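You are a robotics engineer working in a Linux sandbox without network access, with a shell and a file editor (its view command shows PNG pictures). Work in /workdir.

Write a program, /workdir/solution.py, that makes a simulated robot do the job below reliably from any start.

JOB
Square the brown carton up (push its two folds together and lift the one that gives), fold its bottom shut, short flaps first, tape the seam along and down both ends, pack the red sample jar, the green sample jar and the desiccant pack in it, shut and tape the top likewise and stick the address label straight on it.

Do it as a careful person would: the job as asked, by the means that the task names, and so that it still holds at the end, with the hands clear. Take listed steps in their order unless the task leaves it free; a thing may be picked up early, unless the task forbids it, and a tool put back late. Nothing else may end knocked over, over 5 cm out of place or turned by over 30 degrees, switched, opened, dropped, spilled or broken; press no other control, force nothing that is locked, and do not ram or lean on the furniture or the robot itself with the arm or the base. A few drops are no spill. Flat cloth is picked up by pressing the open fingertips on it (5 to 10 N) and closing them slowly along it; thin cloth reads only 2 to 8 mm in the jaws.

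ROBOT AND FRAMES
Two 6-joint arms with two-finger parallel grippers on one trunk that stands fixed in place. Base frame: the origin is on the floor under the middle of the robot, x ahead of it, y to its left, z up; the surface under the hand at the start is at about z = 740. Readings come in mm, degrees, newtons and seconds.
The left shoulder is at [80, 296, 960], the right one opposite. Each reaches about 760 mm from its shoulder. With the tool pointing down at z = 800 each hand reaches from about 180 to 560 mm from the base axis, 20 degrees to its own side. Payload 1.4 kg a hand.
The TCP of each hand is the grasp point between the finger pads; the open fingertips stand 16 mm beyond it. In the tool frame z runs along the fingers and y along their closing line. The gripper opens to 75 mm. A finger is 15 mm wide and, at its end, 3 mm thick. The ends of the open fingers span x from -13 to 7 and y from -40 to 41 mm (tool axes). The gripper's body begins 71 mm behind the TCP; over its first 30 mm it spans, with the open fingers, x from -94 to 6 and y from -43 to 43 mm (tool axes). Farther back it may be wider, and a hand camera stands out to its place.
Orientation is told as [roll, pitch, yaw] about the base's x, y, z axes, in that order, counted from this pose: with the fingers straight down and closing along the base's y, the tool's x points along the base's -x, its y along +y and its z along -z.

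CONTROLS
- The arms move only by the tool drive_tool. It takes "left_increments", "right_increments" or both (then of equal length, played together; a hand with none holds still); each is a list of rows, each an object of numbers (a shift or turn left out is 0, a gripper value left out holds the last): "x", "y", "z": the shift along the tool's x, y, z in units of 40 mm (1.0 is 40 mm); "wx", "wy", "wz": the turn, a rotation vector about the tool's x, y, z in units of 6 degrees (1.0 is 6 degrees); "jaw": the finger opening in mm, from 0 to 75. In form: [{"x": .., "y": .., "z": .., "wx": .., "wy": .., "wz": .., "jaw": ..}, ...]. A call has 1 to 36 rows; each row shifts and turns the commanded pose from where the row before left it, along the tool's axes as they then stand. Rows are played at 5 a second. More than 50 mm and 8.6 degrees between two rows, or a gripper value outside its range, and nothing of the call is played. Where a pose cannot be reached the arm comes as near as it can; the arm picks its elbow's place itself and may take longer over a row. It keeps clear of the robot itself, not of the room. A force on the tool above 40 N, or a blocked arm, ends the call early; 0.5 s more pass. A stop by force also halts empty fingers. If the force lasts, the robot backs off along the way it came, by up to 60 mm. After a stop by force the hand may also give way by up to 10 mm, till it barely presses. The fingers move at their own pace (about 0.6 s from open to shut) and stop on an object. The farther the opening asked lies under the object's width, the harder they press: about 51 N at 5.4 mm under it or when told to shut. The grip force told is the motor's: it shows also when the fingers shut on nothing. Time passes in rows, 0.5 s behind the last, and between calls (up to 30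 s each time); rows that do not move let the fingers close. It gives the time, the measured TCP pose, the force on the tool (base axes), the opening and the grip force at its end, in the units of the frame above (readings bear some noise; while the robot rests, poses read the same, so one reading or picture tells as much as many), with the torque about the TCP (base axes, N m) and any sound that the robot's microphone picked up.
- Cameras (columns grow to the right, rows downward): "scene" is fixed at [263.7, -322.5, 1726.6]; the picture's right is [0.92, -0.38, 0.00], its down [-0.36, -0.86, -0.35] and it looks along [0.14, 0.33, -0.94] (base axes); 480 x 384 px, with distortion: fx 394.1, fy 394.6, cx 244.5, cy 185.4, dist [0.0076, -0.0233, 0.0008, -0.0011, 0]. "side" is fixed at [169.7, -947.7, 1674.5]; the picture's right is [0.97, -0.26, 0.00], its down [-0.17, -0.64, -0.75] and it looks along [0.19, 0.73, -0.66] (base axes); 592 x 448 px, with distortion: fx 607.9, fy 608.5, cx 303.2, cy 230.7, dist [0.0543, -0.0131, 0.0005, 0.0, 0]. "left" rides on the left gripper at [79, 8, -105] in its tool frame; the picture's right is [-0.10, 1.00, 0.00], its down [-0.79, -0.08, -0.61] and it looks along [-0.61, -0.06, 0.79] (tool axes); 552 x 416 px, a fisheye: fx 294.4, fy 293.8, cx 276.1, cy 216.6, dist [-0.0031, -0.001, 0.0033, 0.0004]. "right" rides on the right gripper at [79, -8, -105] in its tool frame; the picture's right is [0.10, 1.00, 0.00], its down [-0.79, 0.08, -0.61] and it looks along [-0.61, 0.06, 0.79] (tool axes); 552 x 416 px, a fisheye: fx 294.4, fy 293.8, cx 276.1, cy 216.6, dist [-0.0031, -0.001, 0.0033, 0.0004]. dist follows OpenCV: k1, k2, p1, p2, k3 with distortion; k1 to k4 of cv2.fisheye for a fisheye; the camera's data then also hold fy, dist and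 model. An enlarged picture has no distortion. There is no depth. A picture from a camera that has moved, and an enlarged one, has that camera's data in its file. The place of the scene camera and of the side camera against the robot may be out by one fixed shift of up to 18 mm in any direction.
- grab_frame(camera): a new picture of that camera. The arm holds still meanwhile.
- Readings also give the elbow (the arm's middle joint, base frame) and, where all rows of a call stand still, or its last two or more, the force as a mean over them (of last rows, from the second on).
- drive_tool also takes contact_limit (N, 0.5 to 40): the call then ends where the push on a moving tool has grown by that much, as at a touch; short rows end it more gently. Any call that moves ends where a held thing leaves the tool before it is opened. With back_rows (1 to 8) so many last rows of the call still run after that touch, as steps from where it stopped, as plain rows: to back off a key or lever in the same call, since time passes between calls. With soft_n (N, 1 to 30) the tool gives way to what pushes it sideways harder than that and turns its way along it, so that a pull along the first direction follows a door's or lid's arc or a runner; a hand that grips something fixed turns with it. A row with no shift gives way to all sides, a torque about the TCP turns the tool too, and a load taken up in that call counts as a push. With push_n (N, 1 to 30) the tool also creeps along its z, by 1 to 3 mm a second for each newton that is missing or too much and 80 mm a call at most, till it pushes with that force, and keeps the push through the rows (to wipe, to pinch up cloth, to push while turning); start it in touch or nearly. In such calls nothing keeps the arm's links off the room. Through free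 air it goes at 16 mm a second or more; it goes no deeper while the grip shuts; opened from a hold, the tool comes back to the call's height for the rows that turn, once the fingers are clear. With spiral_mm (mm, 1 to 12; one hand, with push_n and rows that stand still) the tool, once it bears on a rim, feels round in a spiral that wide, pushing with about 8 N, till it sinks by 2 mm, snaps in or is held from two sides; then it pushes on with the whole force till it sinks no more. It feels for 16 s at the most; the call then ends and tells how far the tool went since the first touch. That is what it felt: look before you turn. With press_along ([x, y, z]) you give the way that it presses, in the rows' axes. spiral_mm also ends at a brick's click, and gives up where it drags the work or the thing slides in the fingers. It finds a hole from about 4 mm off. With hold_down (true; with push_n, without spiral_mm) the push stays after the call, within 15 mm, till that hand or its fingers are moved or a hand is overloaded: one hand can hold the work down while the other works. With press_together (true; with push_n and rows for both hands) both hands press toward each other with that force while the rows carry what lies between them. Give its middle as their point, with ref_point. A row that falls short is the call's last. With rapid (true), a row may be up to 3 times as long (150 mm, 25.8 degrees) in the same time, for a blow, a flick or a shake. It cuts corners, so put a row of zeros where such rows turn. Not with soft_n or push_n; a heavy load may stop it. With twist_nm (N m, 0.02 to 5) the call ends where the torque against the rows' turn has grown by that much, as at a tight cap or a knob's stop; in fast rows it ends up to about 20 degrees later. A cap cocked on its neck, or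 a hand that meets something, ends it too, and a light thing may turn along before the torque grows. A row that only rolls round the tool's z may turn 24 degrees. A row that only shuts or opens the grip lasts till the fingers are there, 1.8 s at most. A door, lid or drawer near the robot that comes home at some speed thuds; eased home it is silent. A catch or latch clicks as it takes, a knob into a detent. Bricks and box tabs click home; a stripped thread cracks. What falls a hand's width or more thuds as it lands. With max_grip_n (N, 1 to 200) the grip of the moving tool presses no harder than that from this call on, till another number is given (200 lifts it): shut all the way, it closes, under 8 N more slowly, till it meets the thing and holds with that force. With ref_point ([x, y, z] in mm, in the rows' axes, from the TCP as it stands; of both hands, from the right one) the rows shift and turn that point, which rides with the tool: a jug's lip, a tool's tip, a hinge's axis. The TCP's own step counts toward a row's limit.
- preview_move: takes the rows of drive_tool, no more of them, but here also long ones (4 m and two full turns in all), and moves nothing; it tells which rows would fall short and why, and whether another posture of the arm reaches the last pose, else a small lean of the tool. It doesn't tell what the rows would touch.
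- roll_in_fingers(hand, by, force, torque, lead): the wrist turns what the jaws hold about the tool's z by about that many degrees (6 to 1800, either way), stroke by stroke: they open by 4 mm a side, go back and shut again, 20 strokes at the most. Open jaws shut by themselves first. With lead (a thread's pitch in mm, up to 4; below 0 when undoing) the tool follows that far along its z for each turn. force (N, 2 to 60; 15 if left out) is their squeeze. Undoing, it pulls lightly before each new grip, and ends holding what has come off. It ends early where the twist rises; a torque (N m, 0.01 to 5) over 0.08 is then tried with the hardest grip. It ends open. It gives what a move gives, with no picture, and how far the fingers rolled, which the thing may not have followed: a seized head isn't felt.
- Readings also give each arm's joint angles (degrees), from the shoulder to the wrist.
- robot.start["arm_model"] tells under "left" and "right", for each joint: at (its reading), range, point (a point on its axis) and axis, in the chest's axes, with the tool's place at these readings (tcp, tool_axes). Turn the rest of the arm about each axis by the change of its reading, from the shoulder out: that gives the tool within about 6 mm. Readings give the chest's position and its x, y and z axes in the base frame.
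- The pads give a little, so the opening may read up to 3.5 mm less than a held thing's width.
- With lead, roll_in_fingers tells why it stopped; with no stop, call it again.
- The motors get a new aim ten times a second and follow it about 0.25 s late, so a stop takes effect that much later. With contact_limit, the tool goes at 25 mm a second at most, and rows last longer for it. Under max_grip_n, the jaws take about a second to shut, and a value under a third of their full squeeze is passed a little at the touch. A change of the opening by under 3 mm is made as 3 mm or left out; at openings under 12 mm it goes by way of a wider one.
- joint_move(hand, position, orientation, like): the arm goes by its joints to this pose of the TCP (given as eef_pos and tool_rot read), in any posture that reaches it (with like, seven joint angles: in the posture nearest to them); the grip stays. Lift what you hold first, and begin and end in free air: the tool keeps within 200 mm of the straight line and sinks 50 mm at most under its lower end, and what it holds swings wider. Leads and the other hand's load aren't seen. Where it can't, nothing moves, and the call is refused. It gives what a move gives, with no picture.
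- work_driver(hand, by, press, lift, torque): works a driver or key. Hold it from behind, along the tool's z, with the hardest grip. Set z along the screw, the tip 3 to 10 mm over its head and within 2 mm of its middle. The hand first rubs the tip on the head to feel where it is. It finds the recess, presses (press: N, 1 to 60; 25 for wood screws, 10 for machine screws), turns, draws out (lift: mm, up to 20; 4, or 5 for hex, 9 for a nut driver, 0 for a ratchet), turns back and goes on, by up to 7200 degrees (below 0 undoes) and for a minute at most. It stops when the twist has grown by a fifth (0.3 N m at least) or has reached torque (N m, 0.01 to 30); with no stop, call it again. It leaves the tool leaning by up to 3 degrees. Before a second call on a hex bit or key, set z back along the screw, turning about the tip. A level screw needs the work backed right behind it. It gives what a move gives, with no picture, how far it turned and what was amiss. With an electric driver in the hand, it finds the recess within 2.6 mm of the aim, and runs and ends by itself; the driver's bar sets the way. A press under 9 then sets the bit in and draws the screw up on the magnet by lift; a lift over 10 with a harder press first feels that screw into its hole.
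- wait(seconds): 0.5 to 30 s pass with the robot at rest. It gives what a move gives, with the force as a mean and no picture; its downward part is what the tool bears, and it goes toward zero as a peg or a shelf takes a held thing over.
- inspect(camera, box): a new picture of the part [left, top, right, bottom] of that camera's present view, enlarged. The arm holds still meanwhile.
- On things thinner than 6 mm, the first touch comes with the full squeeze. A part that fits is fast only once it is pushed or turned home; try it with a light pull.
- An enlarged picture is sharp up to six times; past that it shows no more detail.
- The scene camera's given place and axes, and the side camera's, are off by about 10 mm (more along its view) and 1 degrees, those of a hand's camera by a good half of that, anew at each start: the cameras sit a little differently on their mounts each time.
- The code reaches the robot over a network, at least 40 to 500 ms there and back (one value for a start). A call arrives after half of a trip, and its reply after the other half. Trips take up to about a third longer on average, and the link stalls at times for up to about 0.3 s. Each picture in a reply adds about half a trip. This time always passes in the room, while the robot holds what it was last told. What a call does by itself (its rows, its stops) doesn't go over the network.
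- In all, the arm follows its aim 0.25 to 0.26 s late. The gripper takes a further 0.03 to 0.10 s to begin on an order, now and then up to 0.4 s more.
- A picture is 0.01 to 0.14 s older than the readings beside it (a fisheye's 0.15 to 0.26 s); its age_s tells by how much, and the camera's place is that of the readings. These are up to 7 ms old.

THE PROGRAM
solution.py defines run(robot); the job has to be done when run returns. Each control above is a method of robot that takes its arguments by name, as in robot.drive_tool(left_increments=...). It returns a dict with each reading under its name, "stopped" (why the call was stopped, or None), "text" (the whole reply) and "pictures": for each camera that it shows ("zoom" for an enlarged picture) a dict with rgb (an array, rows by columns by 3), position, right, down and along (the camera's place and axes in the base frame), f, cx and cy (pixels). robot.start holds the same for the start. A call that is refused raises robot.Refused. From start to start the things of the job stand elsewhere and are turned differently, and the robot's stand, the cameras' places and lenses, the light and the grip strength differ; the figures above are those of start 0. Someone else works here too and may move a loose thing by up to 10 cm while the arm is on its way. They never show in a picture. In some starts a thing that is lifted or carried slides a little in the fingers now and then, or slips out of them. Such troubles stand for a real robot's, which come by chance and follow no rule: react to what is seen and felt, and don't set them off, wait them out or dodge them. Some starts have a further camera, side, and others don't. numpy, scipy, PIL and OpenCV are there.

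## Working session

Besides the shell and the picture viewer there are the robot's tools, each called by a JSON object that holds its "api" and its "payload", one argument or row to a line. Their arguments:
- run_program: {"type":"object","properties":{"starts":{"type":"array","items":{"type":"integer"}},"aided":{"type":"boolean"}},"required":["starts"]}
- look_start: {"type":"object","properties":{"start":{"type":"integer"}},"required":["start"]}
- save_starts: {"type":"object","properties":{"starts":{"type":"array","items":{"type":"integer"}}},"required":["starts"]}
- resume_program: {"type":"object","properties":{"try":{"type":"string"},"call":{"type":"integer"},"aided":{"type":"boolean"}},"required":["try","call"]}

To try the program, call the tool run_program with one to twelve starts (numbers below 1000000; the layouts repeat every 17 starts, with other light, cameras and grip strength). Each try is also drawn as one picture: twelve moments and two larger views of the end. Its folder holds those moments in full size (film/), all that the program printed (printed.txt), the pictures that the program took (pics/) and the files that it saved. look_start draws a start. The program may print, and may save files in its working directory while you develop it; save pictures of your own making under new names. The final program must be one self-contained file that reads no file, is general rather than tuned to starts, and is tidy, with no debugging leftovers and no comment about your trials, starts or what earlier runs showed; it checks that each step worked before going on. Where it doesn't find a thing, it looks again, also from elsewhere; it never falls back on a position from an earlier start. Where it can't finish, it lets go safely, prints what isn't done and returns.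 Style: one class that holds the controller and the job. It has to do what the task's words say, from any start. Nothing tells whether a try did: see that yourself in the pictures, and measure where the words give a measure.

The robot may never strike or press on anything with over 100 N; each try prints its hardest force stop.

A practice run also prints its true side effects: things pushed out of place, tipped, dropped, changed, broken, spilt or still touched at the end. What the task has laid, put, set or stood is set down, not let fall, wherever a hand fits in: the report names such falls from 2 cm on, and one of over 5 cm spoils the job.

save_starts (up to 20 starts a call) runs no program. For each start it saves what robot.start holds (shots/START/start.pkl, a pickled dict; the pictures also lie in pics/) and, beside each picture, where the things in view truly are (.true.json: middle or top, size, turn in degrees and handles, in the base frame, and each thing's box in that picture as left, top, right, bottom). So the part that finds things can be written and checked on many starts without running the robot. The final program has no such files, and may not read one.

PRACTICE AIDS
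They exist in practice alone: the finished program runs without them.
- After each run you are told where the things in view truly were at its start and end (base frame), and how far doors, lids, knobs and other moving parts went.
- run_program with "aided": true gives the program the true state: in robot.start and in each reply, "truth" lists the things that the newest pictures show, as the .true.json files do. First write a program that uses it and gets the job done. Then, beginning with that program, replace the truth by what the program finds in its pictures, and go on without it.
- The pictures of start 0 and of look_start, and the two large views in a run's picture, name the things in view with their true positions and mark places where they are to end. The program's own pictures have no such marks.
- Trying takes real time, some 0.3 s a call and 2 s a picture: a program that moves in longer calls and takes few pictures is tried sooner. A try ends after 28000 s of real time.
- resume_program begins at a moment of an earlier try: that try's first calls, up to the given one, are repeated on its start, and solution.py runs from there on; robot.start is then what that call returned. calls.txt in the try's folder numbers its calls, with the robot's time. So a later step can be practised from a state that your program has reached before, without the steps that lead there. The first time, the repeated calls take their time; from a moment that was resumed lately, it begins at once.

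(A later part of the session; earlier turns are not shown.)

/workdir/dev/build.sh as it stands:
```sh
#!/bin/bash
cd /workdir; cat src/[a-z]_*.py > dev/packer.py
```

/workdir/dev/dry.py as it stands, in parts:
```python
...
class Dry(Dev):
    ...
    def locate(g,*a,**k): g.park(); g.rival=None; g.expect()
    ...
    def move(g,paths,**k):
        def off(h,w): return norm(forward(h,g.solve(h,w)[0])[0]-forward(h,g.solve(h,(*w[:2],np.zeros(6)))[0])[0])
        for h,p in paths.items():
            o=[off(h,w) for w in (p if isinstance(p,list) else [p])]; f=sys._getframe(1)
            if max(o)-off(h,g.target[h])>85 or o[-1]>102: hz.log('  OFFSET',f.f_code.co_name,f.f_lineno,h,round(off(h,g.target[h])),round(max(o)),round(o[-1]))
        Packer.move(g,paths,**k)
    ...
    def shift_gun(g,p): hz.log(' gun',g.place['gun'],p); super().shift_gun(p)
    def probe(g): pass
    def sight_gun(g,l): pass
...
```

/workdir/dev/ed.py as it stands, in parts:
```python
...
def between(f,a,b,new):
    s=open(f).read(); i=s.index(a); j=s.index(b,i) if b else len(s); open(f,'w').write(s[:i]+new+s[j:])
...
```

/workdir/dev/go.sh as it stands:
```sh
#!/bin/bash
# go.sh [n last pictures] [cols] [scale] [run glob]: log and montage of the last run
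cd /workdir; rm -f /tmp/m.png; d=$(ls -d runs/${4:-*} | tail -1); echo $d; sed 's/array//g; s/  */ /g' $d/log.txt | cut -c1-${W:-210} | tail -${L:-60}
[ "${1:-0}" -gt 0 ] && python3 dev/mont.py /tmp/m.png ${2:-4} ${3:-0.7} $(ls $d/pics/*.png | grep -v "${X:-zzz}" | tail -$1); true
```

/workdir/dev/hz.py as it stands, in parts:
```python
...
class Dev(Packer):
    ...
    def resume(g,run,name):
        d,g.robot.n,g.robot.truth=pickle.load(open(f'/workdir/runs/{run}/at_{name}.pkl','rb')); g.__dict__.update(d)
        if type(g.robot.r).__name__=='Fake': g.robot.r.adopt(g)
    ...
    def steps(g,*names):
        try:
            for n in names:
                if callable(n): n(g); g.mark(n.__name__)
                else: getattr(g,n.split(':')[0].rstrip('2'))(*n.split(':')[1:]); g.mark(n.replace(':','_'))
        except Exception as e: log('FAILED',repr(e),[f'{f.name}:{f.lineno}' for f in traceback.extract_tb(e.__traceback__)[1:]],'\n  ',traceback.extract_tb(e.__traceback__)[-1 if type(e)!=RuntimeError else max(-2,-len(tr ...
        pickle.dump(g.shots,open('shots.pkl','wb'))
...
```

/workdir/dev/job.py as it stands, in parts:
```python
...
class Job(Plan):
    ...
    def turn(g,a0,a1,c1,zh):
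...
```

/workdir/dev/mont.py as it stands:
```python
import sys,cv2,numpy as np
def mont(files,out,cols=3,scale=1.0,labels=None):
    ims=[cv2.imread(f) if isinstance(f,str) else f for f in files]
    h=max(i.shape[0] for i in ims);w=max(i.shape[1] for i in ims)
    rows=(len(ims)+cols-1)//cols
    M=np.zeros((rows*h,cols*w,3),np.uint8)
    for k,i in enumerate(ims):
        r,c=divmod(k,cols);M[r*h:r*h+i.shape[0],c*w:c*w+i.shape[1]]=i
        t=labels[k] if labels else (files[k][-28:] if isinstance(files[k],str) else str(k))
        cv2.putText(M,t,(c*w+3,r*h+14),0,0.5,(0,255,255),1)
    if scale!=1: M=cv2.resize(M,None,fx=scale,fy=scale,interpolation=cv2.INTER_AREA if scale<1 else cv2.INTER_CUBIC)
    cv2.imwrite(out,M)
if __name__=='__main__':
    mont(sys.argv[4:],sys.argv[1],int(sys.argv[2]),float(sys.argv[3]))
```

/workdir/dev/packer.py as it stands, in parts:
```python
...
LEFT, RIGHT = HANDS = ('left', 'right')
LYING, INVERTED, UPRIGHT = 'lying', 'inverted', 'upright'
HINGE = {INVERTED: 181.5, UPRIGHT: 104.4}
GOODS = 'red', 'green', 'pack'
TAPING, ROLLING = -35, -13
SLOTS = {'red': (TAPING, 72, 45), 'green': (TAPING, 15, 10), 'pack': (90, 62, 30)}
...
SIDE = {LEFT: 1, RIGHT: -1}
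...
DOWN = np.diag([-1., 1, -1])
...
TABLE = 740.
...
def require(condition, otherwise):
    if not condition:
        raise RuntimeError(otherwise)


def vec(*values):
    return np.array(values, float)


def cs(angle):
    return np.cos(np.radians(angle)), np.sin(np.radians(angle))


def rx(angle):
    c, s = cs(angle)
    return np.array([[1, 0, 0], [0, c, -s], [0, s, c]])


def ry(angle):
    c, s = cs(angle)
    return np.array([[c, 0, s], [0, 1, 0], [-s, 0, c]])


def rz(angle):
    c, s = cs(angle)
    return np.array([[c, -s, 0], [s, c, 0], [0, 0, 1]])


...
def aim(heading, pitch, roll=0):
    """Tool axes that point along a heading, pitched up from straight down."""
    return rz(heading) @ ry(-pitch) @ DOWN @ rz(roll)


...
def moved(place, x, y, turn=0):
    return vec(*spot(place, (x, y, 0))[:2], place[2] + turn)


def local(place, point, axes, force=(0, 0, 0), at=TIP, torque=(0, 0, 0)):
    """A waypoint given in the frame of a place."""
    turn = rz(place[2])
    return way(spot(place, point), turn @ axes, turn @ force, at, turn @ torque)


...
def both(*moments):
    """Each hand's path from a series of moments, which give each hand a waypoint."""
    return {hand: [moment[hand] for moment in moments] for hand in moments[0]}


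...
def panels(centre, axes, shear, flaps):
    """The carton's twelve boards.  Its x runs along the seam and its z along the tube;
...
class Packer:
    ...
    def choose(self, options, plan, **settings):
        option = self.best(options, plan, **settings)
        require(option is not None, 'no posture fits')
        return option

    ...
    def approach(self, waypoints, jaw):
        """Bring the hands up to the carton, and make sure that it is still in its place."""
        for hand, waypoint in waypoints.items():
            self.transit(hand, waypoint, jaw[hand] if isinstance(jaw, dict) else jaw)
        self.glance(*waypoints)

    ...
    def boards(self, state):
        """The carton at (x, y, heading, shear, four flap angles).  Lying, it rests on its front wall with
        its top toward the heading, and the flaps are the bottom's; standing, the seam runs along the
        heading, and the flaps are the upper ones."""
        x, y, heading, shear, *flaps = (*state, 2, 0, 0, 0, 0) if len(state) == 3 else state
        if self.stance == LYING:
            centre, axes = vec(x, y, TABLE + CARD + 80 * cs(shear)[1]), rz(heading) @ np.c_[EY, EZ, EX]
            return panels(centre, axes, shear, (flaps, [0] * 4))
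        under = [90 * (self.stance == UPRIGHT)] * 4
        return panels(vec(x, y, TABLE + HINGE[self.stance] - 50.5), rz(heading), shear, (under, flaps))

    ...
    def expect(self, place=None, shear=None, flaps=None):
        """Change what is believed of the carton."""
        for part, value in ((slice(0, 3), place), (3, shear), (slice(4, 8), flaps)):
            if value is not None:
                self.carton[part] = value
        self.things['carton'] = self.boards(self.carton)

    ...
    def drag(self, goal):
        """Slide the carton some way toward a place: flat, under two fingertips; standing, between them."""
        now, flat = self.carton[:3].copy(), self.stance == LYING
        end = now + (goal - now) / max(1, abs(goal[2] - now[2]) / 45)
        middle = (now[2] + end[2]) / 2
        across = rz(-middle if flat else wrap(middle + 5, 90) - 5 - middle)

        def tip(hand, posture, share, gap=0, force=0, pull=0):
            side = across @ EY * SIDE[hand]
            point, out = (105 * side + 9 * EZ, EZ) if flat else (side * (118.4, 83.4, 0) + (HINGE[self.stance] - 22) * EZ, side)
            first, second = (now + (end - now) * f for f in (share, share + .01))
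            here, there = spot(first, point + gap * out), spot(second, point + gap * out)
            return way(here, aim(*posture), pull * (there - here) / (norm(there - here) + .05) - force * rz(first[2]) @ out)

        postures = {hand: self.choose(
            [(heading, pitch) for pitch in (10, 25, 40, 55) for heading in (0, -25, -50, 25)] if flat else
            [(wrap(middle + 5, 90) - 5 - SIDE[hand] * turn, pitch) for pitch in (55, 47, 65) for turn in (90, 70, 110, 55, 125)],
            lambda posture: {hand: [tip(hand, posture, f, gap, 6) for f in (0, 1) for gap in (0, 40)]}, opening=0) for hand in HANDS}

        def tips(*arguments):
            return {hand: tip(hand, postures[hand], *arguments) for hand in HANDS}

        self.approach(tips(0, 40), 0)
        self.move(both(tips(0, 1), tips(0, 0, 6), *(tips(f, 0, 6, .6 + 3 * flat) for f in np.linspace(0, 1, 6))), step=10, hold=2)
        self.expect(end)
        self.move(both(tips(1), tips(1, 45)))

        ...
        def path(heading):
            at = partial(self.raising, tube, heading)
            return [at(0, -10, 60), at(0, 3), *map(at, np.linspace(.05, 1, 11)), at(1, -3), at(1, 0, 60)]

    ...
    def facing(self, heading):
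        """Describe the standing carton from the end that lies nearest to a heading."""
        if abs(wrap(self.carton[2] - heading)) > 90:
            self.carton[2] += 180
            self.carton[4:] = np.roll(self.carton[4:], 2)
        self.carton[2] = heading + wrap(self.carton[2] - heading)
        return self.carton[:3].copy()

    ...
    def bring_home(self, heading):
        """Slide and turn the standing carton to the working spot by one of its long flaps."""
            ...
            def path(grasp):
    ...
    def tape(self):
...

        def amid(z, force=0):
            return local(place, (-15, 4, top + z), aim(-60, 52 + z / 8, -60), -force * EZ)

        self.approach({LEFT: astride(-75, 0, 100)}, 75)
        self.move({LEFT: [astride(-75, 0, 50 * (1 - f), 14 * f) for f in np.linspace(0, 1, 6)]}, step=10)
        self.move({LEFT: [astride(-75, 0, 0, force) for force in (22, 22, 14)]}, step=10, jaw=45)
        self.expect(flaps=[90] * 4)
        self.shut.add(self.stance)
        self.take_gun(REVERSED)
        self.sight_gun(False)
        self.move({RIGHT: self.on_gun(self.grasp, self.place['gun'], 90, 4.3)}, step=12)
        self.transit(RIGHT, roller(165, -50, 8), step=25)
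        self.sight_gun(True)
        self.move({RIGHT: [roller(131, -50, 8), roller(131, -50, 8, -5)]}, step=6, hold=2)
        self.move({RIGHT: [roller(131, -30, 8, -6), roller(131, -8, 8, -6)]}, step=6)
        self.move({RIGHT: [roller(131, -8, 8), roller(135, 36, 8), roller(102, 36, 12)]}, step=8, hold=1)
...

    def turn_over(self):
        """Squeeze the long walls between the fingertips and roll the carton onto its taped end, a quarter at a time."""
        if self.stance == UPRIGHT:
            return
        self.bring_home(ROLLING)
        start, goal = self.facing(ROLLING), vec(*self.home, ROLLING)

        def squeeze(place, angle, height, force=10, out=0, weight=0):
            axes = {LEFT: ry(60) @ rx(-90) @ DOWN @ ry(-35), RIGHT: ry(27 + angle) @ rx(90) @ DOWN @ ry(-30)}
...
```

```bash
cd /workdir && python3 - <<'E'
import sys; sys.path.insert(0,'dev'); from ed import *
between(E,"    def turn_over(self):","    def probe",'''    def roll_quarter(self):
        """Squeeze the long walls, with the hands level so that their tips grip, and roll the carton a quarter turn."""
        self.bring_home(TAPING)
        along, low, high, shift, stance = (0, 117, 118.4, 14, ON_END) if self.stance == INVERTED else (-44, 118.4, 98, 0, UPRIGHT)
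        start, goal = moved(self.facing(TAPING), along, 0), vec(*self.home, TAPING + 2)

        def squeeze(first, angle, up=0, force=8, out=0, weight=0):
            axes = {LEFT: aim(-45, 78, -45), RIGHT: ry(first + angle) @ rx(90) @ DOWN @ ry(12.5)}
            place, height = start + (goal - start) * angle / 90, vec(low, high) @ cs(angle) + up
            return {hand: local(place, (0, side * (83.4 + out), height), axes[hand], (0, -side * force, weight), (-5, 0, 16))
                    for hand, side in SIDE.items()}

        at = partial(squeeze, self.choose((248, 243, 253, 258), lambda first: both(
            squeeze(first, 0, 15, 0, 30), squeeze(first, 0), squeeze(first, 45), squeeze(first, 90), squeeze(first, 90, 15, 0, 30))))
        self.approach(at(0, 15, 0, 30), {LEFT: 0, RIGHT: 60})
        self.move(both(at(0, 0, 0, 5), at(0, 0, 0, -1), at(0)), step=6, hold=1)
        require(max(map(self.miss, HANDS)) < 20, 'the carton is not between the fingers')
        self.rival, self.stance = (self.stance, self.carton.copy()), stance
        self.expect(moved(goal, shift, 0), 90, np.zeros(4))
        for angles in ((0, 10, 20), (30, 40, 50), (60, 70, 80, 90)):
            self.move(both(*(at(angle, 16, weight=.9) for angle in angles)), step=10, turn=4)
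            self.probe()
            require(max(map(self.miss, HANDS)) < 25, 'the carton has slipped')
        self.move(both(at(90, -3), at(90, -1, 0), at(90, 0, 0, 10), at(90, 15, 0, 30)), step=8)
        self.locate()

    def turn_over(self):
        for _ in range(4):
            if self.stance != UPRIGHT:
                self.roll_quarter()
        require(self.stance == UPRIGHT, 'the carton is not turned over')

''')
sub(A,"TAPING, ROLLING = -35, -13","TAPING = -35")
sub(A,"LYING, INVERTED, UPRIGHT = 'lying', 'inverted', 'upright'\nHINGE = {INVERTED: 181.5, UPRIGHT: 104.4}","LYING, INVERTED, ON_END, UPRIGHT = 'lying', 'inverted', 'on end', 'upright'\nHINGE = {INVERTED: 181.5, ON_END: 150, UPRIGHT: 104.4}")
sub(C,"        under = [90 * (self.stance == UPRIGHT)] * 4\n","""        if self.stance == ON_END:
            return panels(vec(x, y, TABLE + 118.4), rz(heading) @ ry(90), shear, ([0] * 4, [90] * 4))
        under = [90 * (self.stance == UPRIGHT)] * 4
""")
sub(E,"self.shut.add(self.stance)","self.shut |= {self.stance, ON_END}")
sub(D,"for pitch in (55, 47, 65)","for pitch in (55, 65, 48)")
E
cat > solution.py <<'E'
import sys; sys.path.insert(0,'/workdir/dev')
from hz import *
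def run(robot):
    g=Dev(robot); g.resume('076_start0','tape'); g.shut={INVERTED,ON_END}; g.expect(flaps=[90]*4)
    g.steps('turn_over')
E
bash dev/build.sh; python3 dev/dry.py 0
```

```text
-- start 0
```

{"api": "resume_program", "payload": {
  "try": "076_start0",
  "call": 247,
  "aided": true
}}

```text
start 0: the program ran to its end; ended at 550 s after 34 calls; force stops 0; side effects: none; picture: runs/085_start0/film.png
truly, at the start (base frame, mm): brown carton middle [412.0, -70.0, 742.0], turned -90.0 degrees; red sample jar middle [300.0, 237.0, 760.0], turned 121.0 degrees; brown carton inside top [367.0, -70.0, 823.0], turned -90.0 degrees; green sample jar middle [424.0, 189.0, 760.0], turned -6.0 degrees; desiccant pack middle [430.0, 304.0, 752.0], turned -174.0 degrees; address label middle [527.0, 190.0, 815.0], turned -90.0 degrees; brown carton left bottom flap middle [325.0, -35.0, 748.0], turned to 0.0 degrees (shut 90.0, open 0.0); brown carton front bottom flap middle [321.0, -70.0, 742.0], turned to 0.0 degrees (shut 90.0, open 0.0); brown carton left wall middle [412.0, -35.0, 748.0], turned to 2.0 degrees (shut 90.0, open 0.0); brown carton back bottom flap middle [321.0, -230.0, 751.0], turned to 0.0 degrees (shut 90.0, open 0.0); brown carton right bottom flap middle [324.0, -265.0, 745.0], turned to -0.0 degrees (shut 90.0, open 0.0); brown carton back wall middle [412.0, -230.0, 751.0], turned to 178.0 degrees (shut 90.0, open 0.0); brown carton left top flap middle [499.0, -35.0, 748.0], turned to 0.0 degrees (shut 90.0, open 0.0); brown carton front top flap middle [503.0, -70.0, 742.0], turned to 0.0 degrees (shut 90.0, open 0.0); brown carton right wall middle [412.0, -265.0, 745.0], turned to 2.0 degrees (shut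 90.0, open 0.0); brown carton back top flap middle [503.0, -230.0, 751.0], turned to 0.0 degrees (shut 90.0, open 0.0)
truly, at the end (base frame, mm): brown carton middle [420.0, -196.0, 792.0], turned 149.0 degrees; red sample jar middle [300.0, 237.0, 760.0], turned 121.0 degrees; brown carton inside top [462.0, -125.0, 748.0], turned 149.0 degrees; green sample jar middle [424.0, 189.0, 760.0], turned -6.0 degrees; desiccant pack middle [430.0, 304.0, 752.0], turned -174.0 degrees; address label middle [527.0, 190.0, 815.0], turned -90.0 degrees; label feeder middle [553.0, 190.0, 777.0], turned -90.0 degrees; brown carton front top flap middle [420.0, -195.0, 884.0], turned to 1.4 degrees (shut 90.0, open 0.0); brown carton right top flap middle [359.0, -65.0, 880.0], turned to 1.0 degrees (shut 90.0, open 0.0); brown carton back top flap middle [498.0, -53.0, 884.0], turned to 0.6 degrees (shut 90.0, open 0.0); brown carton left top flap middle [560.0, -184.0, 880.0], turned to 0.0 degrees (shut 90.0, open 0.0); brown carton right wall middle [359.0, -64.0, 792.0], turned to 88.0 degrees (shut 90.0, open 0.0)
truly, parts that move: brown carton left bottom flap turns from 90 (shut) to 0 (open) degrees: 0 at the start, 0 to 90 on the way, 89.8 at the end; brown carton front bottom flap turns from 90 (shut) to 0 (open) degrees: 0 at the start, 0 to 90.2 on the way, 90.1 at the end; brown carton left wall turns from 90 (shut) to 0 (open) degrees: 2 at the start, 2 to 88 on the way, 88 at the end; brown carton back bottom flap turns from 90 (shut) to 0 (open) degrees: 0 at the start, 0 to 90.3 on the way, 90.1 at the end; brown carton right bottom flap turns from 90 (shut) to 0 (open) degrees: -0 at the start, -0 to 90 on the way, 89.8 at the end; brown carton back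 wall turns from 90 (shut) to 0 (open) degrees: 178 at the start, 92 to 178 on the way, 92 at the end; brown carton left top flap turns from 90 (shut) to 0 (open) degrees: 0 at the start, 0 to 0 on the way, 0 at the end; brown carton front top flap turns from 90 (shut) to 0 (open) degrees: 0 at the start, 0 to 3.2 on the way, 1.4 at the end
```

```bash
cd /workdir && X='_left\|_right' L=60 W=130 bash dev/go.sh 8 4 0.55
```

```text
runs/085_start0
#254 probe roll_quarter:1510 bbf=90 fbf=90 lbf=90 rbf=90 rw=88 [ 456.3 -129.8 -34.4] z=910 tilt=95
#254 l tip=[500.8 -59.4 893.8] e=[ 3. 1.8 -11.2] er=[0.1 0.1 0.8] F=[ 4.3 7. -2.6] w=0.0
#254 r tip=[ 407.2 -202.1 899.3] e=[-3.9 1.4 -5.1] er=[-0.3 0.2 0.6] F=[-5.4 -6.2 -2.3] w=58.9
#256 probe roll_quarter:1510 bbf=90 fbf=90 lbf=90 rbf=90 rw=88 [ 463.8 -132.9 -39.4] z=926 tilt=101
#256 l tip=[500.4 -58.7 906.4] e=[ 2. 2. -13.8] er=[0.9 0.9 1. ] F=[ 5. 6.2 -4.9] w=0.0
#256 r tip=[ 412.6 -203.6 925.7] e=[ 3. -1.9 5.5] er=[-1.2 -3. 0.1] F=[-6.6 -4.3 1.1] w=58.9
#258 probe roll_quarter:1510 bbf=90 fbf=90 lbf=90 rbf=90 rw=88 [ 466.8 -135.9 -73.4] z=880 tilt=91
#258 l tip=[505.6 -60.7 882.1] e=[ 6.3 -0.8 8.9] er=[-0.2 -1.4 1.2] F=[3.2 6.4 1.2] w=0.0
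#258 r tip=[ 405. -199.5 875.4] e=[-2.8 -0.2 1.9] er=[-0.3 -0.6 0.4] F=[-5.2 -3. -2.2] w=58.9
#264 seen [ 467 -136 -32 95 90 90 90 90] | bbf=90 fbf=90 lbf=90 [ 464.8 -135.4 58.6] z=858 tilt=88?
#271 probe roll_quarter:1510 bbf=90 fbf=90 lbf=90 rbf=90 rw=88 [ 464.8 -134.9 160.6] z=877 tilt=94
#271 l tip=[478.5 -43.9 887.1] e=[ 0.8 1.8 -12.1] er=[0.3 1.1 0.1] F=[ 5. 6. -3.8] w=0.0
#271 r tip=[ 386.6 -186.6 896.9] e=[-4.2 1.1 -1.9] er=[-0.3 -0.4 0.9] F=[-4.6 -5.9 -2.6] w=58.9
#273 probe roll_quarter:1510 bbf=90 fbf=90 lbf=90 rbf=90 rw=88 [ 463.8 -135.4 153.6] z=873 tilt=94
#273 l tip=[487.5 -49.6 902.6] e=[ 0.6 2.3 -3.1] er=[0.3 0.5 0.2] F=[ 3.2 7.6 -0.4] w=0.0
#273 r tip=[ 397.3 -192.9 908.4] e=[-0.8 -0.2 3. ] er=[-0.5 -1.6 0.3] F=[-6.1 -3.8 0.2] w=58.9
#275 probe roll_quarter:1510 bbf=90 fbf=90 lbf=90 rbf=90 rw=88 [ 452.3 -129.3 150.6] z=812 tilt=92
#275 l tip=[501.7 -57.9 855.5] e=[2.6 2.1 2.9] er=[-0. 0.1 0.3] F=[1. 8.1 2.1] w=0.0
#275 r tip=[ 406.9 -200.2 853.2] e=[-1. -0.8 0.2] er=[-0.8 -0.4 -0.2] F=[-5.3 -4.8 2. ] w=59.0
#281 seen [ 454 -129 -31 89 1 2 3 2] | rw=88 [ 452.3 -127.8 148.6] z=792 tilt=90?
== turn_over call 281 t=549.1
```

View /tmp/m.png

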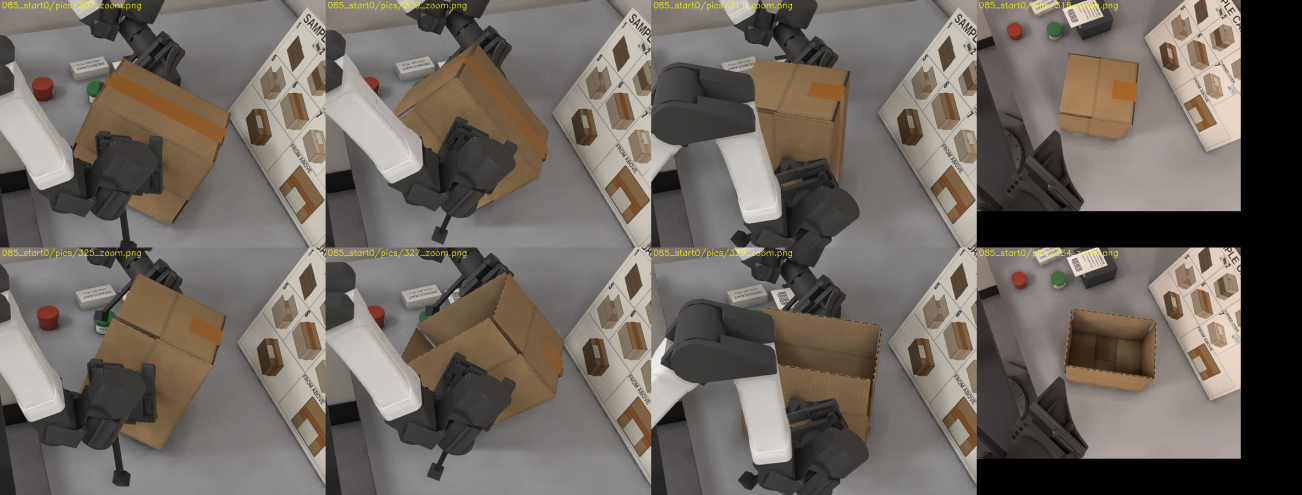

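```bash
cd /workdir; wc -l src/*.py; ls dev; ls -d */ | head -50
```

```text
  274 src/a_head.py
  274 src/b_arm.py
  430 src/c_see.py
  232 src/d_erect.py
  312 src/e_close.py
   91 src/f_fill.py
    5 src/z_tail.py
 1618 total
__pycache__
build.sh
col.py
dry.py
ed.py
fake.py
full.py
go.sh
guns.pkl
hz.py
job.py
kin.py
lab.py
layouts.pkl
look.py
mont.py
ov.py
packer.py
pairs.pkl
plan.py
remeasure.py
rig.py
see.py
show.sh
stub.sh
vis.py
dev/
pics/
runs/
shots/
src/
start0/
```

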